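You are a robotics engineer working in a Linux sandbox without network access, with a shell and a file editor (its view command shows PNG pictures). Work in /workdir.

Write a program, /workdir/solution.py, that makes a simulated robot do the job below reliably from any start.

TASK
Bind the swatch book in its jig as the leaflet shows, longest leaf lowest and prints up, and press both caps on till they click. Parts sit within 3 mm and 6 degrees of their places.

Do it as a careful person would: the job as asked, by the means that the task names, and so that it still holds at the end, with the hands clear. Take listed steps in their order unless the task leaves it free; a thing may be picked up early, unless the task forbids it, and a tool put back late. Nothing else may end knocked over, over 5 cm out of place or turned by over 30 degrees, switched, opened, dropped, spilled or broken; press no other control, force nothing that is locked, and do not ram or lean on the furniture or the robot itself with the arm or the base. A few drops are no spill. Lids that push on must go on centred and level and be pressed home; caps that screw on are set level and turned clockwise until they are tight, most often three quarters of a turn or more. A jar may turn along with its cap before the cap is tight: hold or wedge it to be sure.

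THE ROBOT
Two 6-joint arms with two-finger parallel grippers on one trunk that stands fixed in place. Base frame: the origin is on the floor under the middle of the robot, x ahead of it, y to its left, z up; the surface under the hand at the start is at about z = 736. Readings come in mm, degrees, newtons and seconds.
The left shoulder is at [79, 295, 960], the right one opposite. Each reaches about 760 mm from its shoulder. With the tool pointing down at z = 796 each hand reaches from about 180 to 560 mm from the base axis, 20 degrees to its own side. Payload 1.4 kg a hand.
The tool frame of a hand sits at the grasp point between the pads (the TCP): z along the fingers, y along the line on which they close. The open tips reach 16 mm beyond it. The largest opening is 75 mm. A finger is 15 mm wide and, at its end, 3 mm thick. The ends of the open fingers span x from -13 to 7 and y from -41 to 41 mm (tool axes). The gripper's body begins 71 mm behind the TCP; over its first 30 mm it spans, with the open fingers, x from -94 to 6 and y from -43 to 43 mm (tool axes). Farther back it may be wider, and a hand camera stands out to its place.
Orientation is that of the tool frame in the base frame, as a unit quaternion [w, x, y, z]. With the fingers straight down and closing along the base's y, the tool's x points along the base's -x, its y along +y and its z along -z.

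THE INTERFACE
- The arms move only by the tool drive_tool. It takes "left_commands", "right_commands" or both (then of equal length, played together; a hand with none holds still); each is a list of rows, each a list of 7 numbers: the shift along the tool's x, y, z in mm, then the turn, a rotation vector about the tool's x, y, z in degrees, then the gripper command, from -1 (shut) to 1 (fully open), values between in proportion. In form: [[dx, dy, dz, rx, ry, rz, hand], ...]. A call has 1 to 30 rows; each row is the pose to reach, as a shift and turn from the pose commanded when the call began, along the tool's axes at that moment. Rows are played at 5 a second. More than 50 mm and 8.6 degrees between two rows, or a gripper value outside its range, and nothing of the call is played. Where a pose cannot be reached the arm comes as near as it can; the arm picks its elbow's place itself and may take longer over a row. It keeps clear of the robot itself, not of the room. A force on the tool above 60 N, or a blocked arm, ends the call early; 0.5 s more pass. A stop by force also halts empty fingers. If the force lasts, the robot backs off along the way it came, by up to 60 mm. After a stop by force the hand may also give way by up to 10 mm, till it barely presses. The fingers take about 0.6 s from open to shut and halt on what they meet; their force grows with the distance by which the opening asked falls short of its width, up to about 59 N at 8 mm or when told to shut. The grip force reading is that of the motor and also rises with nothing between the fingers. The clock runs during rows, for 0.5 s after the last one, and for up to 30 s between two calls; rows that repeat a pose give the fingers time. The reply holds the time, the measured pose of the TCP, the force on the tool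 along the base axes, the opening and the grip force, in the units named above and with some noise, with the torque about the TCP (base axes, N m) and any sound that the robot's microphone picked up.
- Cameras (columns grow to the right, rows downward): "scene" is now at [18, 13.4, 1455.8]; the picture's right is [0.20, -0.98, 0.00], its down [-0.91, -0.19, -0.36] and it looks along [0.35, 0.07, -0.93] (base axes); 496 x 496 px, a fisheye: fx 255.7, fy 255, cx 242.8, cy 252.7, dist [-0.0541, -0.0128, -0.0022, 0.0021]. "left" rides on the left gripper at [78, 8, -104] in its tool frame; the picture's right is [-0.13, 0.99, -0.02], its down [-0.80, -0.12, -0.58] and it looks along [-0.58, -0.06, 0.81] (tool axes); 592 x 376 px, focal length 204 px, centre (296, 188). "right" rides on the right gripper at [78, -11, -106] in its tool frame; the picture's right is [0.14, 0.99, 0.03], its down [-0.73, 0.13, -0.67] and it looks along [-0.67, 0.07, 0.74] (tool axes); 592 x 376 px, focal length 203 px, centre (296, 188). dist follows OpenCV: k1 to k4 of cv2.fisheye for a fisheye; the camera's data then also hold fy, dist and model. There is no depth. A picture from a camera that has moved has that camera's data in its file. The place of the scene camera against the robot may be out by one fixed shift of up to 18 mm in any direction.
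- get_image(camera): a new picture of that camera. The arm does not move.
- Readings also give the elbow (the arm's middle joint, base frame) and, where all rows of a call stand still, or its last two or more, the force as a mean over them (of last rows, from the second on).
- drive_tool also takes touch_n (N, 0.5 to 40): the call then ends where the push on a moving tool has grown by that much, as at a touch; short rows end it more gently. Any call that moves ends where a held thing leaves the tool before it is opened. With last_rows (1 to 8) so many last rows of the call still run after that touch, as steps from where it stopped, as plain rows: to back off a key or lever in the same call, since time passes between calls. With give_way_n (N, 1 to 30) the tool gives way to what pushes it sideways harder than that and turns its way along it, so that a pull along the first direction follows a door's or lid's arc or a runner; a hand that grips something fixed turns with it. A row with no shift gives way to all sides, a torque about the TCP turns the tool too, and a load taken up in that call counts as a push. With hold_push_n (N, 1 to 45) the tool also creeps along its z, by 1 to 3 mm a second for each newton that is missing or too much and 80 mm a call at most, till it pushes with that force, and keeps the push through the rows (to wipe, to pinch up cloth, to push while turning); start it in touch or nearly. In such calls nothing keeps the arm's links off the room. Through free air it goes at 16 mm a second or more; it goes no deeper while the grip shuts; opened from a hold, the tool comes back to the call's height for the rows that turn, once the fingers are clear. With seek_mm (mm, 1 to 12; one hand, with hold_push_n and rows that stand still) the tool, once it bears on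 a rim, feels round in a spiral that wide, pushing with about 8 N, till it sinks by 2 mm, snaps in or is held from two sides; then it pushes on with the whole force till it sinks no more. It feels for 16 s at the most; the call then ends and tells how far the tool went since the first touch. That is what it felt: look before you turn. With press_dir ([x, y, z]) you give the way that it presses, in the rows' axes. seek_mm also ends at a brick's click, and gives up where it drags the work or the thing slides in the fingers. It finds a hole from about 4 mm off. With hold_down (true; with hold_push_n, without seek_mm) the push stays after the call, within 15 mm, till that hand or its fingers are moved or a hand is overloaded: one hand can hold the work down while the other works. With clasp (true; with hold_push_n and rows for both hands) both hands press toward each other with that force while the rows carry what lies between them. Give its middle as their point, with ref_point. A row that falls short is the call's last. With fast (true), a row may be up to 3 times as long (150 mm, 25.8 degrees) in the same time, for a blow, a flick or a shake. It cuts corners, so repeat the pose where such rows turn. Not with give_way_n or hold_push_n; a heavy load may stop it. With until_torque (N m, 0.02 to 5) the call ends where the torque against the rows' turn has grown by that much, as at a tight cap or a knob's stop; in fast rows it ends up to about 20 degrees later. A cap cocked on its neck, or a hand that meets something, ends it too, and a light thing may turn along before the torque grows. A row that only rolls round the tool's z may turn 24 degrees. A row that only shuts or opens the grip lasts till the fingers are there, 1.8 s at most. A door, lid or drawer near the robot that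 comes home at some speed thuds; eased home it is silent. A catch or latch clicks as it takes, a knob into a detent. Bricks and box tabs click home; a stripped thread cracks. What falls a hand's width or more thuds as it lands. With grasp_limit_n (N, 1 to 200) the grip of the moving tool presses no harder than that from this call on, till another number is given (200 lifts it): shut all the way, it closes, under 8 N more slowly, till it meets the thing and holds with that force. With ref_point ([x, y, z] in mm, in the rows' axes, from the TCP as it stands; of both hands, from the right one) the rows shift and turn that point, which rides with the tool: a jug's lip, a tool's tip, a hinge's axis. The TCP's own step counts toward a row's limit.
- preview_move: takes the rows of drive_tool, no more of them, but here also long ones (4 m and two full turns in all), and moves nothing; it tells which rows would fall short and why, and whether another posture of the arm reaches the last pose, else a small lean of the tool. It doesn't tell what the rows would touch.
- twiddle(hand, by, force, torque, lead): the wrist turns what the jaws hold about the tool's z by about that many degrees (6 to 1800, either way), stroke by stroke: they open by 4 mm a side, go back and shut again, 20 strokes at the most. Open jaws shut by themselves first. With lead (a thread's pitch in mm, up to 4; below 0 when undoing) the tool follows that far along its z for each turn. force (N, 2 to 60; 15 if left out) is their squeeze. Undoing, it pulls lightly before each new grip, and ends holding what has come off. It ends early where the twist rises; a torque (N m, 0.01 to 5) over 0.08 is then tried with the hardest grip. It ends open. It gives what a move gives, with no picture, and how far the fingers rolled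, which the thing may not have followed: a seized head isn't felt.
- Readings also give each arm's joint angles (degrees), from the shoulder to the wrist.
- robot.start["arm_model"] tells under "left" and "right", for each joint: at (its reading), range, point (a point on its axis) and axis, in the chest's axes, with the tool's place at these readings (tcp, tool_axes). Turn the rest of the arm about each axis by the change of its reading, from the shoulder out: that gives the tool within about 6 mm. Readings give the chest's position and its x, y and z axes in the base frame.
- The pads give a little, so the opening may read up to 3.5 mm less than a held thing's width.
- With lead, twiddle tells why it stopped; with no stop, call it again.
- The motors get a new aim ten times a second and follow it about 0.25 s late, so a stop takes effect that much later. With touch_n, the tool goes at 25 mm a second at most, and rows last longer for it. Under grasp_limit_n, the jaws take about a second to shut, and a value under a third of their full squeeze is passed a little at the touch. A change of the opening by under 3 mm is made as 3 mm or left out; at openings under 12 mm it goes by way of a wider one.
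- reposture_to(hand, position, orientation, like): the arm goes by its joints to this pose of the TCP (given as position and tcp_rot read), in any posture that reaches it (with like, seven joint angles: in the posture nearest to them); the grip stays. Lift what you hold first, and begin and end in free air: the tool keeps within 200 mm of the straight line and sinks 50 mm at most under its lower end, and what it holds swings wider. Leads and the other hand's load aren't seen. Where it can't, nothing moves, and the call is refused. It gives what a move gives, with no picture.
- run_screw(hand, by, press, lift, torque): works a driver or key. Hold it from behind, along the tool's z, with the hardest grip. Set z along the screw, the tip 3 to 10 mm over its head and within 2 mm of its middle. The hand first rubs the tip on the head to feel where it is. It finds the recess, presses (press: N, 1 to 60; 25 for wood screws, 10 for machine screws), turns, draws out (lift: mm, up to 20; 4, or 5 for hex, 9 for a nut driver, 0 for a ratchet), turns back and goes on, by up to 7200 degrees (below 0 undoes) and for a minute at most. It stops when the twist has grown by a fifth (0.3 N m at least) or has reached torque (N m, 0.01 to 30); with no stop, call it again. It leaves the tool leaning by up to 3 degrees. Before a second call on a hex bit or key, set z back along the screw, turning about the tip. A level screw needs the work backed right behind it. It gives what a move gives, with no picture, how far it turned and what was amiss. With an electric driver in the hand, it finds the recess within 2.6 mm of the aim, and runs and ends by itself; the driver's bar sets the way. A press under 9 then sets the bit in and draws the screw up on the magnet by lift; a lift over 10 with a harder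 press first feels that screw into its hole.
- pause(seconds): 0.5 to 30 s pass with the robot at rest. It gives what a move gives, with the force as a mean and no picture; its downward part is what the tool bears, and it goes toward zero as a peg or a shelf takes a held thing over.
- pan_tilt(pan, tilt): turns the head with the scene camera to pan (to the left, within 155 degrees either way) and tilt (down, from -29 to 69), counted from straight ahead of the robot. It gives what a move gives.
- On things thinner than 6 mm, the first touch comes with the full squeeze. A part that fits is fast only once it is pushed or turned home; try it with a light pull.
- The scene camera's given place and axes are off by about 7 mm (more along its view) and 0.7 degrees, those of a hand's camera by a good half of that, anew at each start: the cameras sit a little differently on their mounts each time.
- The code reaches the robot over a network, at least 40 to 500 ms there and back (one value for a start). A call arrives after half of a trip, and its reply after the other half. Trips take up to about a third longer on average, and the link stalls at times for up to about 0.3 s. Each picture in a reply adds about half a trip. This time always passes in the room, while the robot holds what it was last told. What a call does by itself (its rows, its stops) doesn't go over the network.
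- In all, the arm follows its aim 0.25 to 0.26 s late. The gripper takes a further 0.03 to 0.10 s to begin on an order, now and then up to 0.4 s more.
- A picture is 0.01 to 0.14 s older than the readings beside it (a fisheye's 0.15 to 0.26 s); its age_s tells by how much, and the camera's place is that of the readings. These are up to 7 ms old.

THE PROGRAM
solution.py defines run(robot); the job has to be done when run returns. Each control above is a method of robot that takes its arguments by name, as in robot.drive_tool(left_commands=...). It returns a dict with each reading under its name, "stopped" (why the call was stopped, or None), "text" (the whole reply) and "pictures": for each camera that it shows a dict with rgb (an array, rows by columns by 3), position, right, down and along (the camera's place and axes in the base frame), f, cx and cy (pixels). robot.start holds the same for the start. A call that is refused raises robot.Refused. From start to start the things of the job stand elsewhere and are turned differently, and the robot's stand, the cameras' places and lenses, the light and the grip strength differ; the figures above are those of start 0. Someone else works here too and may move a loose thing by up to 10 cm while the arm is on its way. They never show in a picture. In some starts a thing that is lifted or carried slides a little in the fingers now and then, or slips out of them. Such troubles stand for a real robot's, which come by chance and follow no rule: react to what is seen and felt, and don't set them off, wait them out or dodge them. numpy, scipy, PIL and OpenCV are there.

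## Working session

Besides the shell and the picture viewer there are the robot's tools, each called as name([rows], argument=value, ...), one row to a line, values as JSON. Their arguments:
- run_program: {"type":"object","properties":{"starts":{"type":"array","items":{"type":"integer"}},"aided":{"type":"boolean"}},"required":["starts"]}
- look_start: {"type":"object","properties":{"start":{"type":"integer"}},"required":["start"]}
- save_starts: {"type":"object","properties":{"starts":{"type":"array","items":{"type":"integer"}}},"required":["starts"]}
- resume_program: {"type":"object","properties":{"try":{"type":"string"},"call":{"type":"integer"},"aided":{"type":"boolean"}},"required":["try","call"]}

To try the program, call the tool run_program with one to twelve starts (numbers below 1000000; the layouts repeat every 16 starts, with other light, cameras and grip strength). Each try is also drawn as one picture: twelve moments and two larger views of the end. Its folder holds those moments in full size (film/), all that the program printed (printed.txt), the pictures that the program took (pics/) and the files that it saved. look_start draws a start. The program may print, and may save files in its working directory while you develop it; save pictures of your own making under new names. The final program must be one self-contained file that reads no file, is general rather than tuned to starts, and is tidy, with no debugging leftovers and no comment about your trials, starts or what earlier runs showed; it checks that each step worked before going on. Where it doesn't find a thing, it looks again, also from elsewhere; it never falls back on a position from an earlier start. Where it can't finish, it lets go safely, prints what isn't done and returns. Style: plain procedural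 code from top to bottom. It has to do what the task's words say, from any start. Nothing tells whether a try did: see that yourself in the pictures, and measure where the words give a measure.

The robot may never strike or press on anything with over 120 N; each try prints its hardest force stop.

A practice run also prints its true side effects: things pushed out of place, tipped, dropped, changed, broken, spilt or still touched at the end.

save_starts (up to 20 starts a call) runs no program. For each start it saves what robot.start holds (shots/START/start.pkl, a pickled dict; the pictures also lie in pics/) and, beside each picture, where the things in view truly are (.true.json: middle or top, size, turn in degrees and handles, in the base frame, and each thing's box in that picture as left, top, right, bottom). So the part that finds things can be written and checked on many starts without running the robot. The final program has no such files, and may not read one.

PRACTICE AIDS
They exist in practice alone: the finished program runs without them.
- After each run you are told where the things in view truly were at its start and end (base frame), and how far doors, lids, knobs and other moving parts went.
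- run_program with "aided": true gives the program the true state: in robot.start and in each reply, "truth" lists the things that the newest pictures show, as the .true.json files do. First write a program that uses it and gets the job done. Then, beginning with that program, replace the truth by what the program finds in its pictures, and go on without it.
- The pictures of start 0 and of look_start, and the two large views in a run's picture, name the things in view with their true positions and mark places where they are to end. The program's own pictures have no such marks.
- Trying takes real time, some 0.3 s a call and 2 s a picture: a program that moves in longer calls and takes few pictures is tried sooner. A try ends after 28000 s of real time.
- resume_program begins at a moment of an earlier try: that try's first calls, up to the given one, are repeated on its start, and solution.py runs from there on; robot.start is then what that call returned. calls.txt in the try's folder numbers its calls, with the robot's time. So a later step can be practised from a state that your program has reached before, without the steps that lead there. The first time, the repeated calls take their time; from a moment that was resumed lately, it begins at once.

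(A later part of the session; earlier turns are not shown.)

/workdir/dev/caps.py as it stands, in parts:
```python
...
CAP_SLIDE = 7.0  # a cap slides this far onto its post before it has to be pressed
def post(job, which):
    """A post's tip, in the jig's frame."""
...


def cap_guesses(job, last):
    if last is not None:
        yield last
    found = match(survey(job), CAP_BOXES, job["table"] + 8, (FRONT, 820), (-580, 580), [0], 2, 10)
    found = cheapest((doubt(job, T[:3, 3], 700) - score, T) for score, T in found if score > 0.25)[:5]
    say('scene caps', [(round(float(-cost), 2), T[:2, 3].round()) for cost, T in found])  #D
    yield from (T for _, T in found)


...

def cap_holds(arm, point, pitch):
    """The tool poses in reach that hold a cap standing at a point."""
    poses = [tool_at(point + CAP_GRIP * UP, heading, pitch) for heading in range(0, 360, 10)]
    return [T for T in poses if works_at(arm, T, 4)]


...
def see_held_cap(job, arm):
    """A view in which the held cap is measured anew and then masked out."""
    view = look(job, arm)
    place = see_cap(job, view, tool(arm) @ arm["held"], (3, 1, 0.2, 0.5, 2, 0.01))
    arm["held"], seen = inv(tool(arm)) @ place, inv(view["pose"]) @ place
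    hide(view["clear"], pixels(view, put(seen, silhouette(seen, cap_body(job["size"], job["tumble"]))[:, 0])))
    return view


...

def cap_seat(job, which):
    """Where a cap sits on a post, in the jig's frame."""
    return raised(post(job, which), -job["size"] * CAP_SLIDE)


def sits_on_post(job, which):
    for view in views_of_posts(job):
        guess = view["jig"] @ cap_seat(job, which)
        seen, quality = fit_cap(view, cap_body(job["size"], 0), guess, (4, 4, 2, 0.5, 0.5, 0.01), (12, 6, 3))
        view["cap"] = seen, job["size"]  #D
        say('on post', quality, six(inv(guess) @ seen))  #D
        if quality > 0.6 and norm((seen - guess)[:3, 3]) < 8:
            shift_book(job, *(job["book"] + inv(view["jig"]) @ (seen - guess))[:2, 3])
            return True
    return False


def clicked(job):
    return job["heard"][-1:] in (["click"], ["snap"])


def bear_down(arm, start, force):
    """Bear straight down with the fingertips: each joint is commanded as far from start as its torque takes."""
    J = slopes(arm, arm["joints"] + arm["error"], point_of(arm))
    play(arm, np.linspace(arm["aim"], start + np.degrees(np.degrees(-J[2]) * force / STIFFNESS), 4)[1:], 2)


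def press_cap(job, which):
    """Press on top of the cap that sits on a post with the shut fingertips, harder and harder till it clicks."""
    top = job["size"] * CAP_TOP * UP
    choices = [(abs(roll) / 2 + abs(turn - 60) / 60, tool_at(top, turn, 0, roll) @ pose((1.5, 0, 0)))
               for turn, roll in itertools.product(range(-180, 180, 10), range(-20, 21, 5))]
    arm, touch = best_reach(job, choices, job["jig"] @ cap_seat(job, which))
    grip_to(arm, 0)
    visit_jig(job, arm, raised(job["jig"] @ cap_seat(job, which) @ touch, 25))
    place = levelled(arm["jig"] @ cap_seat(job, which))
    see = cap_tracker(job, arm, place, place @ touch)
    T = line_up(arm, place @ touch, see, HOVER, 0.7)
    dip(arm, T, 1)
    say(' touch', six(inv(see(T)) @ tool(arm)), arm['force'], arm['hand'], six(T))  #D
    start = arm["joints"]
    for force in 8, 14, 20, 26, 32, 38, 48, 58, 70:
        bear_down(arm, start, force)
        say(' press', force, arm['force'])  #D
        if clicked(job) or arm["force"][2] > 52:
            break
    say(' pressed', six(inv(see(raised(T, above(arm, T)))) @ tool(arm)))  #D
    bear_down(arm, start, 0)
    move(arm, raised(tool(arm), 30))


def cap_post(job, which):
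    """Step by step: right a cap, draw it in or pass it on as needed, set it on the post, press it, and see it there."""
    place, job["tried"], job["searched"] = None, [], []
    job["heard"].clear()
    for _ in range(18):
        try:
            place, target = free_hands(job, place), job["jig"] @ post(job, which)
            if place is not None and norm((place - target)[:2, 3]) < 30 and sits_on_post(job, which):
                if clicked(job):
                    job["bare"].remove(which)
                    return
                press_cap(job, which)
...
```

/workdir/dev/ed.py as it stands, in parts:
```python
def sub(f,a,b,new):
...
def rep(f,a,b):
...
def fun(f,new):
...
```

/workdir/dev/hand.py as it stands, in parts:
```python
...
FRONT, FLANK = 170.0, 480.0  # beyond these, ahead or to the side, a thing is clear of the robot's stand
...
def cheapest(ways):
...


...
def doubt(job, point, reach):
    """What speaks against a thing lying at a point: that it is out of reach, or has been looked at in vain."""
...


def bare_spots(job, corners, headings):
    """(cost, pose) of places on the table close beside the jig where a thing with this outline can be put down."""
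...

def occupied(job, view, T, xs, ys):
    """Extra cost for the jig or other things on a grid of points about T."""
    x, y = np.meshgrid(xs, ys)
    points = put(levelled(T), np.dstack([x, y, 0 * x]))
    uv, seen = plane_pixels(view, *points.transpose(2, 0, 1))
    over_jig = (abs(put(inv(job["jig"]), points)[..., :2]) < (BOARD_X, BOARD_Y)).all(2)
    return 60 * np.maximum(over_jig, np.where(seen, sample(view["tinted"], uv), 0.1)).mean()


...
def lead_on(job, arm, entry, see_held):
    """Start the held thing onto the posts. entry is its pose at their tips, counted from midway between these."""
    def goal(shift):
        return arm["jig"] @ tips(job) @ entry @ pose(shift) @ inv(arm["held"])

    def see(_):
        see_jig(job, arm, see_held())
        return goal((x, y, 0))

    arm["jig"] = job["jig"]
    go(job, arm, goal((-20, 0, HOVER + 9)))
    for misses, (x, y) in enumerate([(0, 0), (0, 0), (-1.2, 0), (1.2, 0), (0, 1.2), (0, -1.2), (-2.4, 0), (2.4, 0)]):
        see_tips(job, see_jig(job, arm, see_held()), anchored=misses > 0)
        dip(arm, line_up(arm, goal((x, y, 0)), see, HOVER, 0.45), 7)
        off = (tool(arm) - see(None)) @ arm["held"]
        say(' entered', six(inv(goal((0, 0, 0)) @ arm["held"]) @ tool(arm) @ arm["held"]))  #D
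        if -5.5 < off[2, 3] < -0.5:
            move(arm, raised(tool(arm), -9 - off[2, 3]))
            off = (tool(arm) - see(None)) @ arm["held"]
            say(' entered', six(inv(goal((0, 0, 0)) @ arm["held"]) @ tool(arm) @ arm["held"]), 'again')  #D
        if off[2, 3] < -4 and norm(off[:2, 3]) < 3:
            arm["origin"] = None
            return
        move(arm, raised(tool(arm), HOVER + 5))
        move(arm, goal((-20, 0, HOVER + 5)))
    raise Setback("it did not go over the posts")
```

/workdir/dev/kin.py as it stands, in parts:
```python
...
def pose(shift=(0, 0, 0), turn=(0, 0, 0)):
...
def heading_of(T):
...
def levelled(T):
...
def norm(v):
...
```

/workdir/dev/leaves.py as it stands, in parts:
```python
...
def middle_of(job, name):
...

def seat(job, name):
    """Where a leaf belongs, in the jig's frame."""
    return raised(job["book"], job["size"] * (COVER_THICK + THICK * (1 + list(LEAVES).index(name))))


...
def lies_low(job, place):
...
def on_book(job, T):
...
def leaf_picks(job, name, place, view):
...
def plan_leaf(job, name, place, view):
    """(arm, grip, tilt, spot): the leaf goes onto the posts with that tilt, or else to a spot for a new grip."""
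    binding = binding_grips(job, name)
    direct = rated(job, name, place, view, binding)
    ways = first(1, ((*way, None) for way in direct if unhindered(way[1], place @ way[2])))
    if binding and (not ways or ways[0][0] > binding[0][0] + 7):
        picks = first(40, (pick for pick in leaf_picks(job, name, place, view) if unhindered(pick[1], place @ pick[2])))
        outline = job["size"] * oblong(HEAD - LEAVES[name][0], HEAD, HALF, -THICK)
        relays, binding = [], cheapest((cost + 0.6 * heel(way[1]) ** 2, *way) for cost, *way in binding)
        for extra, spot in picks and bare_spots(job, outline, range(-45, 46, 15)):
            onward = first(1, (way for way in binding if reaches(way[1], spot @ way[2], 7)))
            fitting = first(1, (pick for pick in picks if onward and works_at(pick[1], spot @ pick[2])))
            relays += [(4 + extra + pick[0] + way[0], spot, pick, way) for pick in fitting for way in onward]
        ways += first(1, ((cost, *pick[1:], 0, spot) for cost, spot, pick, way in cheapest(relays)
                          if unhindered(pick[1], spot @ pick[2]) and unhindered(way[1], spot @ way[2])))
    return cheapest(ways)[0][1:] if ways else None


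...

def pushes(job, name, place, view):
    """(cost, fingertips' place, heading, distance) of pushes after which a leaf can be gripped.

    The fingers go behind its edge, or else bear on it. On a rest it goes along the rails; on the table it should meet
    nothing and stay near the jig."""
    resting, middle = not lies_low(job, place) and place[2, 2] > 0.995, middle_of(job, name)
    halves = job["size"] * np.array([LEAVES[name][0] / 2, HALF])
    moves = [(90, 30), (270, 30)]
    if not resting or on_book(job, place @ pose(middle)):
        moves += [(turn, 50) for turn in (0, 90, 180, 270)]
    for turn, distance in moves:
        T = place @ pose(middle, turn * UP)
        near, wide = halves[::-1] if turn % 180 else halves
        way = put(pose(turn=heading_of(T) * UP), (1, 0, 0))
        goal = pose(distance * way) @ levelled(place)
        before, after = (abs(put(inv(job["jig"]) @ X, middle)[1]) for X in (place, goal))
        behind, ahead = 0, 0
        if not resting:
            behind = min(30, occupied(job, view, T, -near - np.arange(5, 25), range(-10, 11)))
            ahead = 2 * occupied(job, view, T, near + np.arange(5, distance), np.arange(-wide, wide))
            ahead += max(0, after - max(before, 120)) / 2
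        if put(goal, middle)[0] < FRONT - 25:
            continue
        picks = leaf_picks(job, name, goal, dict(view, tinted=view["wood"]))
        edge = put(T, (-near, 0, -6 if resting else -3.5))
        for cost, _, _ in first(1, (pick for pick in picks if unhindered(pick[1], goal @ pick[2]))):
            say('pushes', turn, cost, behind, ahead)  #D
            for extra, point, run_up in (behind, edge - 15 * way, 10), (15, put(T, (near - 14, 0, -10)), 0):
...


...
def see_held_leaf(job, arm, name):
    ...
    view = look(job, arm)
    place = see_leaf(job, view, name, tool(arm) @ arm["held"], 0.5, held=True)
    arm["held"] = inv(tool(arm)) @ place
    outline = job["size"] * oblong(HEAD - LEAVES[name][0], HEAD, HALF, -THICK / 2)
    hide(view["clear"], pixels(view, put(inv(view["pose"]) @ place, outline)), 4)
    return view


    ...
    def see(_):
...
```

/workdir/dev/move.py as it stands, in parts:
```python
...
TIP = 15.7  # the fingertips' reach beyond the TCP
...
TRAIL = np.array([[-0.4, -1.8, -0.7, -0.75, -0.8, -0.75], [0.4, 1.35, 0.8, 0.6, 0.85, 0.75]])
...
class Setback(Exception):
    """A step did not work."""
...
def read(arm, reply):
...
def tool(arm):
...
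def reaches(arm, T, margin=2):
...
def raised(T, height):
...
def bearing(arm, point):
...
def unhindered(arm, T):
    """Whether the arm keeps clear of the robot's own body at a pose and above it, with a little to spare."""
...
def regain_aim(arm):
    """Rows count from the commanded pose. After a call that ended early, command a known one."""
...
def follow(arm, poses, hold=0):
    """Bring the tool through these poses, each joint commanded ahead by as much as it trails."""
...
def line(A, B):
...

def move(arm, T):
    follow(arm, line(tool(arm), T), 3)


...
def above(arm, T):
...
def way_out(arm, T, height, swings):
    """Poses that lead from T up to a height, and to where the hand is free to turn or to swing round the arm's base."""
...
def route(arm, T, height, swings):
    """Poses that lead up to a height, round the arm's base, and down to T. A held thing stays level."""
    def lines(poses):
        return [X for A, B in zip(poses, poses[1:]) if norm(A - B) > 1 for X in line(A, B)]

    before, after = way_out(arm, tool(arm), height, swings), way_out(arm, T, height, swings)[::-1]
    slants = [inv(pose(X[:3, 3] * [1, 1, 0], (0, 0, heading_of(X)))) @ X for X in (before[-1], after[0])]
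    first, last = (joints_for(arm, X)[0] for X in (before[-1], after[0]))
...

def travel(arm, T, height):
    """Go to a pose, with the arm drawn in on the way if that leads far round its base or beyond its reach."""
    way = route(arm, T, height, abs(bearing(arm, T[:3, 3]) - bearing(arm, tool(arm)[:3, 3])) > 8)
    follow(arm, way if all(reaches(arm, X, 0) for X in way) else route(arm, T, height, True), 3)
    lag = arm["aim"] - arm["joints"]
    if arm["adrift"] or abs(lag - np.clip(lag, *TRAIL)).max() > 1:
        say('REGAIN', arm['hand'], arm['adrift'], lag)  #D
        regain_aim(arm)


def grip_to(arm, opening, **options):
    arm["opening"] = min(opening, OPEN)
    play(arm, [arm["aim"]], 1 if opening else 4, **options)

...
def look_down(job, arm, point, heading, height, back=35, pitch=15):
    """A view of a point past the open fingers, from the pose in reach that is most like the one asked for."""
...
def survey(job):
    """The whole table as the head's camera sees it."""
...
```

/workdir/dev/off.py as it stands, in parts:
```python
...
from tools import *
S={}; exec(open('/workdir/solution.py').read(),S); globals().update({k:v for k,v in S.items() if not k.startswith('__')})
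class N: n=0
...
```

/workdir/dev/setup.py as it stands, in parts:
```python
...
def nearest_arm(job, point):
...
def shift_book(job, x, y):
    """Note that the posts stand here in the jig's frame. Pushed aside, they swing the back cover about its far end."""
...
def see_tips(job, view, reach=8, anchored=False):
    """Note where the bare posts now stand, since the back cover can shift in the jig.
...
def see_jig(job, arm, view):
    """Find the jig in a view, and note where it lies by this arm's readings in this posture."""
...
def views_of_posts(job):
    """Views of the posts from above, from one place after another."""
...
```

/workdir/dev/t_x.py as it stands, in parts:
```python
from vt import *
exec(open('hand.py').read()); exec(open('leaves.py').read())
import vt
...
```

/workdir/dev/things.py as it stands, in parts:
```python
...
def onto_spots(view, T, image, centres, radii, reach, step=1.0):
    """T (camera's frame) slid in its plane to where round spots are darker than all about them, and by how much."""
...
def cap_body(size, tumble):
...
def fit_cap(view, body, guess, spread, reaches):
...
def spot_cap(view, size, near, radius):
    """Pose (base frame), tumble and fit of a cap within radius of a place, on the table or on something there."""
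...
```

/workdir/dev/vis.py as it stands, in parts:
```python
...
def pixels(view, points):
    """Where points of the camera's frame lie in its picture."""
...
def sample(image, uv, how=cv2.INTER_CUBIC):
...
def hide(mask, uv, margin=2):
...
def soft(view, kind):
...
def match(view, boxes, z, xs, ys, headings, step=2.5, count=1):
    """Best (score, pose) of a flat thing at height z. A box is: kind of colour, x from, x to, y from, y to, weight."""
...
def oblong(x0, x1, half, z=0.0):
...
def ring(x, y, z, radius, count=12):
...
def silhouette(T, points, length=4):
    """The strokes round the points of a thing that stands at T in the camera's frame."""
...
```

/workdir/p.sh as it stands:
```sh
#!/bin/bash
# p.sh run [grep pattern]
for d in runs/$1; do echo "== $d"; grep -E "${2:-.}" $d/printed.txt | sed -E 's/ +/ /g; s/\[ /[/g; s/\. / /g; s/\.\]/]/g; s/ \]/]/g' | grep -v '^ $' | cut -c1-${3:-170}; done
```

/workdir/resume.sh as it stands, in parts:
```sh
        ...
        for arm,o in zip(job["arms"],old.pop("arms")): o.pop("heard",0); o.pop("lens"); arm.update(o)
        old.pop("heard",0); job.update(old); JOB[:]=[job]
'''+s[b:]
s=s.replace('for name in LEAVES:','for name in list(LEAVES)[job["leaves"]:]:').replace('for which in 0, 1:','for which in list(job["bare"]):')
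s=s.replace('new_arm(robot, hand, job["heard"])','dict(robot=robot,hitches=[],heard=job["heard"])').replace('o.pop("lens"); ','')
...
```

View /workdir/pics/a.png

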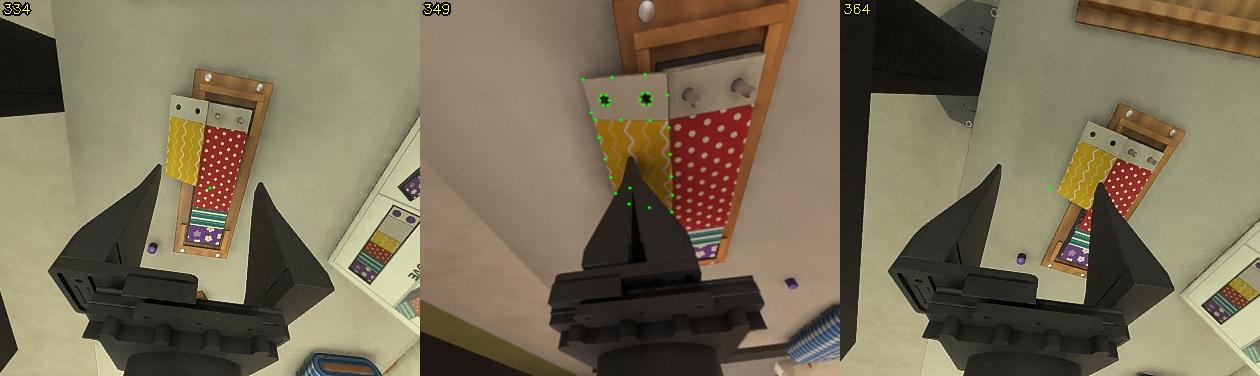

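```bash
cd /workdir/dev && cat > /tmp/e.py <<'E'
from ed import *
# --- retreat first after a stop
fun('move.py','''
def travel(arm, T, height):
    """Go to a pose, with the arm drawn in on the way if that leads far round its base or beyond its reach."""
    if arm["adrift"]:
        follow(arm, lines(way_out(arm, tool(arm), height + 40, True)), 3)
        regain_aim(arm)
    way = route(arm, T, height, abs(bearing(arm, T[:3, 3]) - bearing(arm, tool(arm)[:3, 3])) > 8)
    follow(arm, way if all(reaches(arm, X, 0) for X in way) else route(arm, T, height, True), 3)
    lag = arm["aim"] - arm["joints"]
    if arm["adrift"] or abs(lag - np.clip(lag, *TRAIL)).max() > 1:
        say('REGAIN', arm['hand'], arm['adrift'], lag)  #D
        regain_aim(arm)
''')
rep('move.py','''    def lines(poses):
        return [X for A, B in zip(poses, poses[1:]) if norm(A - B) > 1 for X in line(A, B)]

''','')
rep('move.py','''def move(arm, T):''','''def lines(poses):
    return [X for A, B in zip(poses, poses[1:]) if norm(A - B) > 1 for X in line(A, B)]


def move(arm, T):''')
# --- posts as obstacles
rep('hand.py','''def occupied(job''','''def at_posts(job, points):
    """Extra cost for coming near a post, or the cap on it."""
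    gaps = put(inv(job["jig"] @ job["book"]), points).reshape(-1, 1, 3) - job["size"] * PAIR
    return 3 * max(0, 15 - np.linalg.norm(gaps[..., :2], axis=2).min())


def occupied(job''')
rep('hand.py','''    return 60 * np.maximum(over_jig, np.where(seen, sample(view["tinted"], uv), 0.1)).mean()''',
'''    return 60 * np.maximum(over_jig, np.where(seen, sample(view["tinted"], uv), 0.1)).mean() + at_posts(job, points)''')
rep('hand.py','see_tips(job, see_jig(job, arm, see_held()), anchored=misses > 0)','see_tips(job, see_jig(job, arm, see_held()), 16 if misses > 1 else 8, anchored=misses > 0)')
# --- leaves
rep('leaves.py','''def seat(job, name):''','''def outline_of(job, name, depth):
    return job["size"] * oblong(HEAD - LEAVES[name][0], HEAD, HALF, -depth)


def seat(job, name):''')
rep('leaves.py','''        outline = job["size"] * oblong(HEAD - LEAVES[name][0], HEAD, HALF, -THICK)
''','')
rep('leaves.py','bare_spots(job, outline, ','bare_spots(job, outline_of(job, name, THICK), ')
rep('leaves.py','''    outline = job["size"] * oblong(HEAD - LEAVES[name][0], HEAD, HALF, -THICK / 2)
    hide(view["clear"], pixels(view, put(inv(view["pose"]) @ place, outline)), 4)''',
'''    hide(view["clear"], pixels(view, put(inv(view["pose"]) @ place, outline_of(job, name, THICK / 2))), 4)''')
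fun('leaves.py','''
def pushes(job, name, place, view):
    """(cost, fingertips' place, heading, distance) of pushes after which a leaf may be gripped.

    On a rest it goes along the rails; on the table it should meet nothing and stay near the jig."""
    resting, middle = not lies_low(job, place) and place[2, 2] > 0.995, middle_of(job, name)
    halves = job["size"] * np.array([LEAVES[name][0] / 2, HALF])
    hide(view["tinted"], pixels(view, put(inv(view["pose"]) @ place, outline_of(job, name, 0))), 4)
    moves = [(90, 30), (270, 30)]
    if not resting or on_book(job, place @ pose(middle)):
        moves += [(turn, 50) for turn in (0, 90, 180, 270)]
    for turn, distance in moves:
        T = place @ pose(middle, turn * UP)
        near, wide = halves[::-1] if turn % 180 else halves
        goal = pose(put(levelled(T), (distance, 0, 0)) - T[:3, 3]) @ levelled(place)
        if put(goal, middle)[0] < FRONT - 25:
            continue
        cost = next((cost for cost, arm, grip in leaf_picks(job, name, goal, view) if unhindered(arm, goal @ grip)), 45)
        if not resting:
            before, after = (abs(put(inv(job["jig"]) @ X, middle)[1]) for X in (place, goal))
            cost += 2 * occupied(job, view, T, near + np.arange(5, distance), np.arange(-wide, wide))
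            cost += max(0, after - max(before, 120)) / 2
        for extra, point, run_up in purchases(job, view, T, near, wide, resting):
            repeats = sum(norm(put(other, TIP * UP) - point) < 12 for other in job["tried"])
            say('pushes', turn, distance, cost, extra, repeats)  #D
            yield cost + extra + 9 * repeats, point, heading_of(T), distance + run_up
''')
rep('leaves.py','''def pushes(job''','''def purchases(job, view, T, near, wide, resting):
    """(cost, fingertips' place, run-up) for pushing a leaf along the x of T, its middle: from behind, or bearing on it.

    If it leans on something, the fingers reach its upper edge over that."""
    back = put(levelled(T), (-1, 0, 0)) - T[:3, 3]
    if T[2, 0] < -0.2:
        points = [put(T, (-near, y, -6)) + 7 * back for y in (0, wide / 2, -wide / 2)]
        yield cheapest((at_posts(job, point), point, 10) for point in points)[0]
    else:
        cost = 0 if resting else occupied(job, view, T, -near - np.arange(5, 25), range(-10, 11))
        yield min(cost, 15 + cost / 4), put(T, (-near, 0, -6 if resting else -3.5)) + 15 * back, 10
    yield 15, put(T, (near - 14, 0, -10)), 0


def pushes(job''')
# --- caps
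sub('caps.py','def cap_guesses','def cap_holds','''def cap_seat(job, which):
    """Where a cap sits on a post, in the jig's frame."""
    return raised(post(job, which), -job["size"] * CAP_SLIDE)


def by_first_cap(job, T, margin):
    return 0 not in job["bare"] and norm((T - job["jig"] @ post(job, 0))[:2, 3]) < margin


def hide_cap(view, T, body):
    hide(view["clear"], pixels(view, put(T, silhouette(T, body)[:, 0])))


def cap_guesses(job, last):
    if last is not None:
        yield last
    found = match(survey(job), CAP_BOXES, job["table"] + 8, (FRONT, 820), (-580, 580), [0], 2, 10)
    found = cheapest((doubt(job, T[:3, 3], 700) + 0.3 * by_first_cap(job, T, 40) - score, T)
                     for score, T in found if score > 0.25)[:5]
    say('scene caps', [(round(float(-cost), 2), T[:2, 3].round()) for cost, T in found])  #D
    yield from (T for _, T in found)


def find_cap(job, last):
    """Pose of a loose cap, and the view that shows it. Notes the cap's tumble."""
    for guess in cap_guesses(job, last):
        arm = nearest_arm(job, guess[:3, 3])
        view = look_down(job, arm, guess[:3, 3], 180 + bearing(arm, guess[:3, 3]), 70, 10, 5)
        if by_first_cap(job, guess, 70):
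            arm["jig"] = job["jig"]
            hide_cap(view, see_jig(job, arm, view)["jig"] @ cap_seat(job, 0), cap_body(job["size"], 0))
        place, job["tumble"], quality = spot_cap(view, job["size"], (*guess[:2, 3], job["table"]), 40)
        view["cap"] = inv(view["pose"]) @ place, job["size"], job["tumble"]  #D
        say('found cap', quality, six(place), job["tumble"], place[2, 3] - job["table"])  #D
        if quality > 0.7 and not by_first_cap(job, place, 10):
            return levelled(place), view
        job["searched"].append(guess[:3, 3])
    raise Setback("not found")


''')
s=open('caps.py').read(); i=s.rindex('def cap_seat'); k=s.index('def clicked')
open('caps.py','w').write(s[:i]+s[k:])
rep('caps.py','''    arm["held"], seen = inv(tool(arm)) @ place, inv(view["pose"]) @ place
    hide(view["clear"], pixels(view, put(seen, silhouette(seen, cap_body(job["size"], job["tumble"]))[:, 0])))
''','''    arm["held"] = inv(tool(arm)) @ place
    hide_cap(view, inv(view["pose"]) @ place, cap_body(job["size"], job["tumble"]))
''')
rep('caps.py','''def bear_down(''','''def sits_on_post(job, which):
    """Whether a cap sits on the post, if only cocked. Pressing it home may have shifted the book."""
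    caps, reach = job["size"] * (PAIR[:which + 1] - PAIR[which] + 8 * UP), 25 * clicked(job)
    for view in views_of_posts(job):
        due, purple = view["jig"] @ cap_seat(job, which), soft(view, "purple")
        guess = onto_spots(view, due, -purple, caps, (4, 14), (reach, reach))[0]
        seen, quality = fit_cap(view, cap_body(job["size"], 0), guess, (4, 4, 2, 0.5, 0.5, 0.01), (12, 6, 3))
        view["cap"] = seen, job["size"]  #D
        say('on post', quality, six(inv(due) @ seen))  #D
        if quality > 0.6 and norm((seen - guess)[:3, 3]) < 8:
            shift_book(job, *(job["book"] + inv(view["jig"]) @ (seen - due))[:2, 3])
            return True
    return sample(purple, pixels(view, put(due, [ring(0, 0, CAP_SLIDE, 3)]))).mean() > 0.7


def bear_down(''')
sub('caps.py','''    start = arm["joints"]
    for force''','def cap_post','''    start = arm["joints"]
    try:
        for force in 8, 14, 20, 26, 32, 38, 48, 58, 70:
            bear_down(arm, start, force)
            say(' press', force, arm['force'], six(inv(T) @ tool(arm)))  #D
            if clicked(job) or arm["force"][2] > 52:
                break
        say(' pressed', six(inv(see(raised(T, above(arm, T)))) @ tool(arm)))  #D
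        bear_down(arm, start, 0)
    finally:
        move(arm, raised(tool(arm), 40))


''')
E
PYTHONPATH=$PYTHONPATH:. python3 /tmp/e.py; cd ..; python3 - <<'E'
s=open('/workdir/resume.sh').read()
s=s.replace('''JOB[:]=[job]
\'\'\'+s[b:]''','''JOB[:]=[job]
\'\'\'+(\'\'\'        for arm in job["arms"]: read(arm,robot.start); arm.update(aim=arm["joints"],adrift=True,opening=max(20,arm["width"]),parked=False)
\'\'\' if len(sys.argv)>3 else '')+s[b:]''')
open('/workdir/resume.sh','w').write(s)
E
./resume.sh 054_start2039 zigzag any; python3 dev/lint.py; sed -n '329,334p' runs/054_start2039/calls.txt;  sed -n '469,474p;818,823p' runs/054_start2036/calls.txt; sed -n '622,627p' runs/053_start2024/calls.txt
```

```text
['297']
unused {'find_jig', 'new_arm', 'calibrate', 'centre_cover'}
long [1960, 1963, 1987, 1991, 1993, 1997, 2002, 2008, 2010, 2013, 2021] 2024 lines
329 664.8 s drive_tool
330 665.6 s reposture_to
331 666.3 s drive_tool
332 672.9 s drive_tool
333 676.9 s drive_tool
334 676.9 s get_image
469 1109.5 s get_image
470 1110.9 s drive_tool
471 1113.5 s drive_tool
472 1117.0 s drive_tool
473 1117.1 s get_image
474 1119.2 s drive_tool
818 1724.9 s drive_tool
819 1727.5 s drive_tool
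820 1727.7 s get_image
821 1734.4 s drive_tool
822 1741.0 s drive_tool
823 1744.3 s drive_tool
622 2175.8 s drive_tool
623 2177.4 s drive_tool
624 2180.5 s drive_tool
625 2183.3 s drive_tool
626 2183.8 s get_image
627 2192.7 s drive_tool
```

resume_program(try="054_start2039", call=333, aided=true)

```text
start 2039: the program ran to its end; ended at 1697 s after 502 calls; force stops 0; side effects: none; picture: runs/057_start2039/film.png
truly, at the start (base frame, mm): floral swatch leaf middle [390.0, 205.0, 753.0], turned -84.0 degrees; striped swatch leaf middle [365.0, -394.0, 754.0], turned 124.0 degrees; spotted swatch leaf middle [476.0, 214.0, 753.0], turned -84.0 degrees; zigzag swatch leaf middle [327.0, 161.0, 753.0], turned -75.0 degrees; title cover middle [451.0, -346.0, 754.0], turned 125.0 degrees; post cap middle [361.0, -201.0, 739.0], turned -78.0 degrees; post cap middle [610.0, -286.0, 739.0], turned 99.0 degrees; short leaf rest middle [414.0, -375.0, 742.0], turned -54.0 degrees; long leaf rest middle [408.0, 185.0, 741.0], turned -74.0 degrees
truly, at the end (base frame, mm): floral swatch leaf middle [428.0, -56.0, 745.0], turned -88.0 degrees; striped swatch leaf middle [427.0, -40.0, 748.0], turned -88.0 degrees; spotted swatch leaf middle [426.0, -23.0, 752.0], turned -88.0 degrees; zigzag swatch leaf middle [428.0, -7.0, 756.0], turned -86.0 degrees; title cover middle [427.0, 9.0, 759.0], turned -86.0 degrees; post cap middle [412.0, 31.0, 769.0], turned -134.0 degrees; post cap middle [438.0, 33.0, 769.0], turned 151.0 degrees; short leaf rest middle [417.0, -371.0, 742.0], turned -54.0 degrees; long leaf rest middle [412.0, 187.0, 741.0], turned -74.0 degrees
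```

```bash
cd /workdir; ./p.sh '057*' '.' 150 | grep -v -E 'hover|tips|down' | head -60; ./resume.sh 054_start2036 0 any
```

```text
== runs/057_start2039
#0 CHECKPOINT zigzag leaf
#10 scene zigzag leaf [(1.45, array([378., 24])), (1.04, array([384., -89])), (0.81, array([406., 24])), (0.77, array([375., 49])), (0.71, array([313.
#13 found zigzag leaf 0.935 [379.3 26.5 740.1 -21.6 -18.2 92.9]
#13 pushes 90 30 14.2 0 0
#13 pushes 90 30 14.2 15 0
#13 pushes 270 30 253.1 4.1e-08 0
#13 pushes 270 30 253.1 15 0
#13 pushes 0 50 79.7 22.1 0
#13 pushes 0 50 79.7 15 0
#16 pushes 90 50 2.22 0 0
#16 pushes 90 50 2.22 15 0
#16 pushes 180 50 103.6 22 0
#16 pushes 180 50 103.6 15 0
#16 pushes 270 50 253.0 4.1e-08 0
#16 pushes 270 50 253.0 15 0
#25 shove [-2.1 -1.9 -9.6 1.9 -0.2 -0.1] [-8.2, -7.7, 4.7] [-59.74 -5.6 0]
#27 shoved 27 [6.5, 6.0, -1.9] [1.1 -0.9 0.4 0.3 -0.1 0.3]
#36 found zigzag leaf 0.948 [367.3 24.1 739.3 -6.4 -6.9 95.1]
#36 pushes 90 30 1.26 30 1
#36 pushes 90 30 1.26 15 0
#36 pushes 270 30 254.1 0.000195 0
#36 pushes 270 30 254.1 15 0
#36 pushes 0 50 60.4 2.81 0
#36 pushes 0 50 60.4 15 0
#39 pushes 90 50 1.26 30 1
#39 pushes 90 50 1.26 15 0
#39 pushes 180 50 82.3 4.72e-05 0
#39 pushes 180 50 82.3 15 0
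#39 pushes 270 50 254.1 0.000195 0
#39 pushes 270 50 254.1 15 0
#51 shove [-3.6 4.4 -12.4 0 -2.4 0.2] [-7.1, 7.5, 8.9] [-49.79 -4.58 0]
#53 shoved 53 [8.0, -6.0, -1.4] [-2.2 14.2 -5.1 -2.8 -0.1 -0.3]
#65 found zigzag leaf 1 [360.2 26.1 738.8 -1.4 -2.3 96.1]
#68 pushes 90 30 1.26 30.1 0
#68 pushes 90 30 1.26 15 1
#68 pushes 270 30 249.2 0.000643 0
#68 pushes 270 30 249.2 15 0
#68 pushes 0 50 53.2 0.0125 0
#68 pushes 0 50 53.2 15 0
#71 pushes 90 50 1.26 30.1 0
#71 pushes 90 50 1.26 15 1
#71 pushes 180 50 72.6 1.12e-12 0
#71 pushes 180 50 72.6 15 0
#71 pushes 270 50 252.5 0.000643 0
#71 pushes 270 50 252.5 15 0
#80 shove [-5.8 -4.5 -10.8 -1.5 -1.5 0] [-2.5, -3.8, 9.2] [-49.71 -5.36 0]
#82 shoved 82 [6.2, 5.2, 0.1] [-2.8 -10.6 -9 2.9 -0.1 -0.1]
#91 found zigzag leaf 1 [333.9 17 733.4 0.5 0.8 93.8]
#96 REGAIN right False [-0.37 1.43 0.48 -0.66 0.69 2.71]
#98 take right [-42.7 0 13.5 179.3 0 15.7] 1 [333.6 16.2 733.5 0.5 1.1 93.7]
#187 high 0.886 [0.4 -2 -0.8 0.3 0.9 -1.9] 0.5 2.5
#188 width 49.5 50.8
#190 held [-0.1 -0.7 -0 -0.1 0.4 -0.7]
#209 entered [0.7 0.1 -7.6 -0.1 -0.3 -0.2]
#220 bound zigzag leaf 0.848 [1.4 -1.8 -0.8 0.5 -0.2 -0.7] 0.938
#220 CHECKPOINT title cover
#225 scene title cover [(1.52, array([469., -363])), (0.51, array([388., -203])), (0.51, array([639., -278])), (0.5, array([564., -277])), (0.44, arra
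#228 found title cover 0.981 [465.5 -361.5 754.3 -0.4 -0.3 -54.6]
#232 spots 271
['392']
```

resume_program(try="054_start2036", call=471, aided=true)

```text
start 2036: the program ran to its end; ended at 1683 s after 242 calls; force stops 0; side effects: none; picture: runs/058_start2036/film.png
truly, at the start (base frame, mm): floral swatch leaf middle [495.0, 236.0, 767.0], turned -95.0 degrees; striped swatch leaf middle [393.0, -297.0, 768.0], turned 93.0 degrees; spotted swatch leaf middle [590.0, 228.0, 767.0], turned -95.0 degrees; zigzag swatch leaf middle [394.0, 226.0, 767.0], turned -91.0 degrees; title cover middle [482.0, -295.0, 768.0], turned -87.0 degrees; post cap middle [417.0, -444.0, 752.0], turned 65.0 degrees; post cap middle [551.0, -132.0, 752.0], turned -157.0 degrees; short leaf rest middle [439.0, -295.0, 755.0], turned -87.0 degrees; long leaf rest middle [495.0, 236.0, 755.0], turned -95.0 degrees
truly, at the end (base frame, mm): floral swatch leaf middle [488.0, -5.0, 762.0], turned -91.0 degrees; striped swatch leaf middle [489.0, 13.0, 765.0], turned -91.0 degrees; spotted swatch leaf middle [490.0, 31.0, 769.0], turned -91.0 degrees; zigzag swatch leaf middle [490.0, 49.0, 773.0], turned -90.0 degrees; title cover middle [491.0, 67.0, 777.0], turned -90.0 degrees; post cap middle [505.0, 92.0, 785.0], turned -105.0 degrees; post cap middle [477.0, 92.0, 787.0], turned 52.0 degrees; short leaf rest middle [438.0, -295.0, 755.0], turned -87.0 degrees; long leaf rest middle [495.0, 236.0, 755.0], turned -95.0 degrees
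```

```bash
cd /workdir; ./p.sh '057*' '.' 150 | awk '/^#98 /,/^#188/' | cut -c1-90; ./p.sh '057*' 'askew|SETB|press|touch|book|on post' 150;  ./p.sh '058*' '.' 150 | grep -v -E 'hover|down' | head -70
```

```text
#98 take right [-42.7 0 13.5 179.3 0 15.7] 1 [333.6 16.2 733.5 0.5 1.1 93.7]
#109 hover [2 5.4 -11.9 -1 0.8 -1.7] taps 7 elbow 115
#118 hover [6.8 5 -13.1 -1.1 2.2 -1.9] taps 7 elbow 115
#127 hover [6.6 5.1 -13 -0.9 2.1 -1.8] taps 7 elbow 115
#138 hover [5 5.3 -11.2 -1.2 1 -2.1] taps 7 elbow 115
#147 hover [6.1 3.7 -11.6 -0.8 1.5 -2.1] taps 7 elbow 115
#156 hover [6 4.7 -11.5 -0.9 1.5 -2] taps 7 elbow 115
#167 hover [3.7 3.8 -10.4 -1.6 1.1 -2.1] taps 7 elbow 116
#176 hover [5.7 4 -11.1 -1.7 1.7 -2.3] taps 7 elbow 116
#185 hover [5.5 4.1 -11.1 -1.7 1.7 -2.2] taps 7 elbow 116
#187 high 0.886 [0.4 -2 -0.8 0.3 0.9 -1.9] 0.5 2.5
#188 width 49.5 50.8
== runs/057_start2039
#319 askew [1.24 1.01 1.46] -1.23
#368 on post 1 [-0.3 0.2 -2.6 0.2 0 -0]
#380 touch [-0.2 -0.6 -2.2 0.1 -0.2 0] [3.6, -2.2, 5.7] left [414.1 28.2 790.5 39.9 175.5 0]
#381 press 8 [1.1, -1.3, 6.8] [0.3 -0.2 -1.8 0.1 -0.1 0]
#382 press 14 [0.4, 0.4, 14.3] [0.7 -0.4 -0.6 -0 -0 -0]
#383 press 20 [-0.9, 0.5, 19.8] [0.9 0.4 0.5 -0 0.1 -0]
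#384 press 26 [1.2, -0.5, 24.8] [2.4 -0.4 2.2 -0.2 0.3 0]
#385 press 32 [5.1, -4.0, 30.9] [3.5 0 4 -0.2 0.5 0]
#386 press 38 [5.1, -3.5, 35.6] [4.8 0.7 9.4 -0.3 1 -0]
#387 pressed [-0.9 -0.7 -1.6 -0.3 0.9 0]
#394 on post 1 [0.1 0.2 -3.3 0.2 0 -0]
#453 on post 1 [-0.6 0.8 -2.3 0.2 0.2 0]
#469 touch [0.3 -0.8 -3.6 0.1 -1.4 -0.1] [4.1, -2.4, 5.3] left [440.9 35.5 789.9 21.9 -178.7 -0]
#470 press 8 [2.9, -1.0, 6.6] [0.2 -0.8 -1.7 -0.1 -1.5 -0.1]
#471 press 14 [4.5, -3.6, 13.6] [0.3 0.2 -0.6 -0.3 -1.4 -0.1]
#472 press 20 [-3.7, 2.1, 18.4] [0.6 -0 0.5 -0.4 -1.4 -0.1]
#473 press 26 [0.6, 0.5, 25.6] [1.5 0.5 2.4 -0.6 -1.3 -0.1]
#474 press 32 [1.0, -0.8, 29.2] [4.2 2 7.8 -1.1 -0.8 0]
#475 press 38 [0.3, 0.2, 34.3] [3.7 0.9 11 -0.9 -0.9 0]
#476 pressed [0 -1.7 -3.5 -0.8 -1 0.1]
#484 on post 1 [-0.8 0 -3.1 0.2 0.2 0]
The book is bound, and both caps have clicked.
#491 askew [1.24 1.01 1.36] -0.821
== runs/058_start2036
#0 CHECKPOINT square
#10 askew [0.17 0.69 0.11] 0.00215
#10 CHECKPOINT 0
#14 scene caps [(0.95, array([506., 110])), (0.9, array([422., -450])), (0.44, array([522., -86])), (0.39, array([478., -106])), (0.34, array([476., -
#16 REGAIN left False [-0.33 1.94 -1.8 1.12 -0.44 0.16]
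#18 found cap 0.682 [486.2 84.6 758 -0 -0.1 1.5] 0 9.22
#22 REGAIN right False [0.33 1.79 -1.75 1.35 -0.42 0.51]
#24 found cap 1 [423.8 -446.3 745.2 -0.4 0 2.2] 0 -3.66
#28 spots 39
#28 plan right [425.1 -446.7 766.8 -30.4 -172.4 -1.3] [399.9 -3.3 770.5 -30.4 -172.4 -1.3] False
#36 high -1.65 [1 -0.3 1.7 0.2 0.1 0.3] 0 0.5
#37 width 15.4 16.3
#39 held cap [-2.3 -0.1 18 179.5 -0.2 10.4]
#46 found cap 1 [398.8 -3.2 745.9 -0.1 -0.1 -2.1] 0 -2.92
#46 plan left [396.8 -6.8 767.1 -148.4 -85.7 -19.5] [478.3 88.9 814.7 -148.4 -85.7 -19.5] True
#59 high -3.32 [-0.4 -0.6 3.3 0.2 -0.3 0.3] 0 0.5
#64 high -0.514 [-0.6 -0.8 0.4 -0.1 -0.2 0.2] 0 -1
#65 width 15.4 16.3
#67 held cap [-0.7 0.2 19.5 178.1 -0.2 25.8]
#72 gauge [0.7 1.9 1.6 0.7 -2.4 -0.5] [2.8, -3.9, 6.5]
#75 tips [96.38 0.18] 0.348 True
#121 entered [-0.1 0.5 -7.5 -1.2 2.4 0.1]
#125 on post 0.955 [0 0.1 -1 -0.1 -0.1 0]
#134 touch [1.2 -0.1 -1.3 0.2 0.1 0] [-4.9, 2.9, 3.7] left [480.6 95.8 812.7 137.7 116 0]
#135 press 8 [-1.1, 0.9, 7.1] [-0.5 -0.5 1.4 0.3 -0 -0]
#136 REPLY ['heard: snap']
#136 press 14 [2.8, -1.4, 13.4] [-1 -1.1 3.5 0.3 0 0.1]
#137 pressed [1.4 -0 -1.5 0.4 -0.1 0.1]
#143 on post 0.955 [0.5 -0.1 -0.7 -0 0 -0]
#143 CHECKPOINT 1
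#148 scene caps [(0.43, array([522., -86])), (0.38, array([478., -82])), (0.37, array([502., 86])), (0.34, array([478., -108])), (0.21, array([510., 1
#150 REGAIN right False [0.01 1.98 -1.84 1.16 -0.14 0.14]
#152 found cap 0.399 [522.9 -80.5 737.8 -0.1 -0.1 -61.5] 90 -11
#154 found cap 0.438 [519.6 -80.6 746.4 -0 -0 97.9] 90 -2.44
#160 found cap 0.818 [476 73.8 778.2 -0.1 0.2 -8.3] 0 29.4
#164 spots 39
#164 plan left [474.6 70 799.4 -139.6 -97.8 -18.4] [509.6 96.9 814.7 107.9 -128.6 14.2] True
#177 high -0.253 [0.7 -0.1 0.4 -0.1 -0.4 0.3] 0 0.5
#178 width 15.4 16.3
#180 held cap [-1.9 -0.2 20.9 -178.4 0.3 -22.1]
#186 gauge [1.7 -2.2 -0.4 -0.4 -1 -0.3] [-2.7, 0.1, 5.1]
#189 tips [95.48 0.21] 0.568 True
#197 entered [-0.1 0.4 -6.1 -0.5 -0.4 -0.2]
#203 on post 1 [0.2 -0.1 -0.4 0 -0 -0]
#215 touch [-0.4 0 -0.9 -0.4 -0.2 0.2] [2.8, -3.2, 5.0] left [509.1 95.6 811.5 163.1 76.1 0]
#216 press 8 [5.6, -4.0, 9.6] [-0.9 0 0.5 -0.3 -0.3 0]
#217 REPLY ['heard: snap']
#217 press 14 [-1.1, 0.6, 12.9] [-0.7 0 5 -0.5 -0.3 0.1]
#218 pressed [0.2 0.4 -1.2 -0.4 -0.4 0.2]
#224 on post 1 [0.5 -1.8 -2.2 0.2 0.5 0]
The book is bound, and both caps have clicked.
#231 askew [0.34 0.96 0.42] -0.656
```

```bash
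cd /workdir; ./resume.sh 054_start2036 0 any; python3 - <<'E'
s=open('solution.py').read()
a='''    place, job["tried"], job["searched"] = None, [], []
'''
assert a in s
open('solution.py','w').write(s.replace(a,a+'    place = job["jig"] @ post(job, which) if which == 0 else None\n').replace('for which in list(job["bare"]):','for which in [0]:'))
E
```

```text
['392']
```

resume_program(try="054_start2036", call=471, aided=true)

```text
start 2036: the program ran to its end; ended at 1409 s after 134 calls; force stops 0; side effects: none; picture: runs/059_start2036/film.png
truly, at the start (base frame, mm): floral swatch leaf middle [495.0, 236.0, 767.0], turned -95.0 degrees; striped swatch leaf middle [393.0, -297.0, 768.0], turned 93.0 degrees; spotted swatch leaf middle [590.0, 228.0, 767.0], turned -95.0 degrees; zigzag swatch leaf middle [394.0, 226.0, 767.0], turned -91.0 degrees; title cover middle [482.0, -295.0, 768.0], turned -87.0 degrees; post cap middle [417.0, -444.0, 752.0], turned 65.0 degrees; post cap middle [551.0, -132.0, 752.0], turned -157.0 degrees; short leaf rest middle [439.0, -295.0, 755.0], turned -87.0 degrees; long leaf rest middle [495.0, 236.0, 755.0], turned -95.0 degrees
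truly, at the end (base frame, mm): floral swatch leaf middle [488.0, -5.0, 762.0], turned -91.0 degrees; striped swatch leaf middle [489.0, 13.0, 766.0], turned -91.0 degrees; spotted swatch leaf middle [489.0, 31.0, 770.0], turned -91.0 degrees; zigzag swatch leaf middle [489.0, 49.0, 774.0], turned -91.0 degrees; title cover middle [489.0, 66.0, 778.0], turned -91.0 degrees; post cap middle [417.0, -444.0, 752.0], turned 65.0 degrees; post cap middle [475.0, 92.0, 788.0], turned 57.0 degrees; short leaf rest middle [438.0, -295.0, 755.0], turned -87.0 degrees; long leaf rest middle [495.0, 236.0, 755.0], turned -95.0 degrees
```

```bash
cd /workdir; ./p.sh '059*' '.' 150 | grep -v -E 'hover|down' | head -50; ./resume.sh 053_start2024 title any; sed -i 's/for which in list(job\["bare"\]):/for which in []:/' solution.py
```

```text
== runs/059_start2036
#0 CHECKPOINT square
#10 askew [0.51 0.55 0.32] 0.102
#10 CHECKPOINT 0
#16 on post 0.364 [2.2 3.1 1 -0.1 0.3 -0]
#18 on post 0.455 [2.2 2.7 2.4 -0.1 0.3 -0]
#20 on post 0.5 [2.8 2.7 2.5 -0.2 0.1 -0]
#38 cap quality 0.2
#38 SETBACK not where it was expected
cap: not where it was expected
#42 on post 0.5 [2.3 3.6 -0.5 -0 0.3 -0]
#44 on post 0.5 [2.3 3 1.9 -0 0.3 -0]
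#46 on post 0.5 [2.5 3.4 0.9 -0.1 0.1 -0]
#84 cap quality 0.188
#84 SETBACK not where it was expected
cap: not where it was expected
#89 REGAIN left False [0.42 2.01 -2 1.12 -0.97 0.92]
#91 on post 0.409 [2.3 2.9 2 -0.1 0.3 0]
#92 REGAIN left False [-0.43 2.1 -2.4 0.5 -0.97 -0.56]
#94 on post 0.545 [2.4 2.9 2.2 -0.1 0.2 -0]
#96 on post 0.591 [2.7 3.1 1.6 -0.1 0.1 -0]
#107 touch [-1.7 -2.2 5.1 0.3 0.5 -0] [-2.6, 1.9, 2.6] left [481.2 97.8 820.1 163 76.3 0]
#108 press 8 [1.0, -1.7, 6.6] [-1.3 -2.2 6.1 0.6 0.4 -0.1]
#109 REPLY ['heard: snap']
#109 press 14 [2.3, 0.3, 11.0] [-2.1 -0.5 10.7 0.1 0.3 0]
#110 pressed [2.5 -0.9 -1.4 0.2 0.1 0.2]
#116 on post 1 [0.3 0.3 -1.8 0 0 0]
The book is bound, and both caps have clicked.
#123 askew [0.17 0.55 0.21] 0.106
['420']
```

resume_program(try="053_start2024", call=625, aided=true)

```text
start 2024: the program ran to its end; ended at 3471 s after 396 calls; force stops 0; side effects: book table sign was pushed out of place; picture: runs/060_start2024/film.png
truly, at the start (base frame, mm): floral swatch leaf middle [493.0, 255.0, 761.0], turned -102.0 degrees; striped swatch leaf middle [477.0, -331.0, 760.0], turned 72.0 degrees; spotted swatch leaf middle [577.0, 237.0, 761.0], turned -102.0 degrees; zigzag swatch leaf middle [409.0, 274.0, 761.0], turned -102.0 degrees; title cover middle [556.0, -381.0, 760.0], turned -131.0 degrees; post cap middle [582.0, -497.0, 745.0], turned -155.0 degrees; post cap middle [548.0, -194.0, 745.0], turned -3.0 degrees; back cover middle [471.0, -61.0, 760.0], turned -88.0 degrees; long leaf rest middle [493.0, 255.0, 748.0], turned -102.0 degrees; short leaf rest middle [519.0, -355.0, 748.0], turned -126.0 degrees
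truly, at the end (base frame, mm): floral swatch leaf middle [471.0, -59.0, 751.0], turned -88.0 degrees; striped swatch leaf middle [469.0, -42.0, 755.0], turned -89.0 degrees; spotted swatch leaf middle [469.0, -25.0, 758.0], turned -89.0 degrees; zigzag swatch leaf middle [469.0, -9.0, 762.0], turned -88.0 degrees; title cover middle [395.0, -88.0, 740.0], turned -88.0 degrees; post cap middle [582.0, -497.0, 745.0], turned -155.0 degrees; post cap middle [548.0, -194.0, 745.0], turned -3.0 degrees; short leaf rest middle [509.0, -352.0, 748.0], turned -128.0 degrees; long leaf rest middle [493.0, 255.0, 748.0], turned -102.0 degrees
```

```bash
cd /workdir; ./p.sh '060*' '.' 150 | grep -v -E 'hover|down|pushes (0|180|270)' | head -60
```

```text
== runs/060_start2024
#0 CHECKPOINT title cover
#10 scene title cover [(0.9, array([445., -17])), (0.52, array([609., -491])), (0.52, array([537., -467])), (0.5, array([545., -132])), (0.48, array([
#13 found title cover 0.764 [442 -16.3 758.2 -22.4 -28 84.3]
#13 pushes 90 30 45 0 0
#13 pushes 90 30 45 15 0
#13 pushes 90 50 4.39 0 0
#13 pushes 90 50 4.39 15 0
#27 shove [1.4 2.4 1.4 -0.7 0.6 -0.3] [0.6, -0.8, 3.0] [-59.8 4.86 0]
#29 shoved 29 [6.8, 6.3, -2.8] [1 0.7 2.1 -0.2 0.2 -0.1]
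#35 found title cover 0.913 [432.4 -16.1 756.5 -17.4 -24.2 90.1]
#35 pushes 90 30 45 0 1
#35 pushes 90 30 45 15 0
#35 pushes 90 50 1.26 0 1
#35 pushes 90 50 1.26 15 0
#45 shove [-1.1 -0.5 0.1 -2.2 0.4 -0.4] [-5.6, -5.5, 2.6] [-59.99 -1.04 0]
#47 shoved 47 [8.0, 6.3, -3.8] [1.2 1.4 1 -0.6 -0 -0.2]
#53 found title cover 0.959 [426.5 -16.6 753 -1.7 -3.3 91.1]
#53 pushes 90 30 13 30 1
#53 pushes 90 30 13 15 0
#53 pushes 90 50 3.11 30 1
#53 pushes 90 50 3.11 15 0
#62 shove [-2 -3.6 -10 -0.3 -1.3 -0.1] [0.1, -1.0, 6.6] [-49.99 -0.96 0]
#64 shoved 64 [7.6, 3.8, -2.9] [2.9 -5.7 -1.7 1.3 1 0]
#70 found title cover 0.956 [424.8 -16.3 753.7 -1.3 -3.1 91.8]
#70 pushes 90 30 9.46 30 1
#70 pushes 90 30 9.46 15 1
#70 pushes 90 50 2.01 30 1
#70 pushes 90 50 2.01 15 1
#82 shove [-1.9 6.3 -9.1 2.9 -0.4 0.4] [-3.4, 2.9, 7.1] [-49.98 -1.55 0]
#84 shoved 84 [7.0, -8.7, -2.8] [-0.4 8.6 -1.2 -2 0.1 -0.3]
#94 found title cover 1 [420.3 -14.2 752.5 -1.7 -2.9 92.5]
#94 pushes 90 30 2.26 30 0
#94 pushes 90 30 2.26 15 2
#94 pushes 90 50 2.01 30 0
#94 pushes 90 50 2.01 15 2
#103 shove [-1.9 -8.6 -13.1 1.2 -0.6 0.2] [-6.5, -5.8, 8.6] [-59.94 -2.58 0]
#105 shoved 105 [6.5, 5.1, -3.5] [3.8 -2.1 0.2 0.7 1.2 -0]
#111 found title cover 1 [421.4 -16 752.8 -1.7 -3.7 92.2]
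#111 pushes 90 30 3.26 30 2
#111 pushes 90 30 3.26 15 2
#111 pushes 90 50 2.01 30 2
#111 pushes 90 50 2.01 15 2
#124 shove [1.6 -4 -9.3 -0.1 1.1 0.1] [-2.6, 1.2, 5.6] [-49.96 -1.95 0]
#126 shoved 126 [8.0, -5.2, -2.4] [-2.5 -7.9 -2.1 1.6 -0.8 -0.7]
#135 found title cover 0.961 [419.1 -14.5 751.7 -1.8 -2.8 92.5]
#135 pushes 90 30 2.26 30 1
#135 pushes 90 30 2.26 15 3
#135 pushes 90 50 2.01 30 1
#135 pushes 90 50 2.01 15 3
#145 shove [-1 -7.8 -21.5 2.2 -0.4 -0.1] [-5.0, -3.9, 10.7] [-59.94 -2.67 0]
#147 shoved 147 [7.8, 5.1, -2.7] [5 -4.2 -0.5 0.7 1.5 0.2]
#153 found title cover 1 [420.6 -16.1 752 -1.9 -3.3 91.9]
#153 pushes 90 30 3.01 30 2
#153 pushes 90 30 3.01 15 3
#153 pushes 90 50 2.01 30 2
#153 pushes 90 50 2.01 15 3
#162 shove [0 -3.6 -9.2 -2.4 -1 -0.4] [-4.3, -4.3, 7.9] [-49.97 -1.7 0]
#164 shoved 164 [6.9, 4.9, -3.0] [3.1 -6.3 -1.6 1.5 0.9 0.1]
#170 found title cover 1 [419 -16 752.3 -1.5 -2.7 91.9]
```

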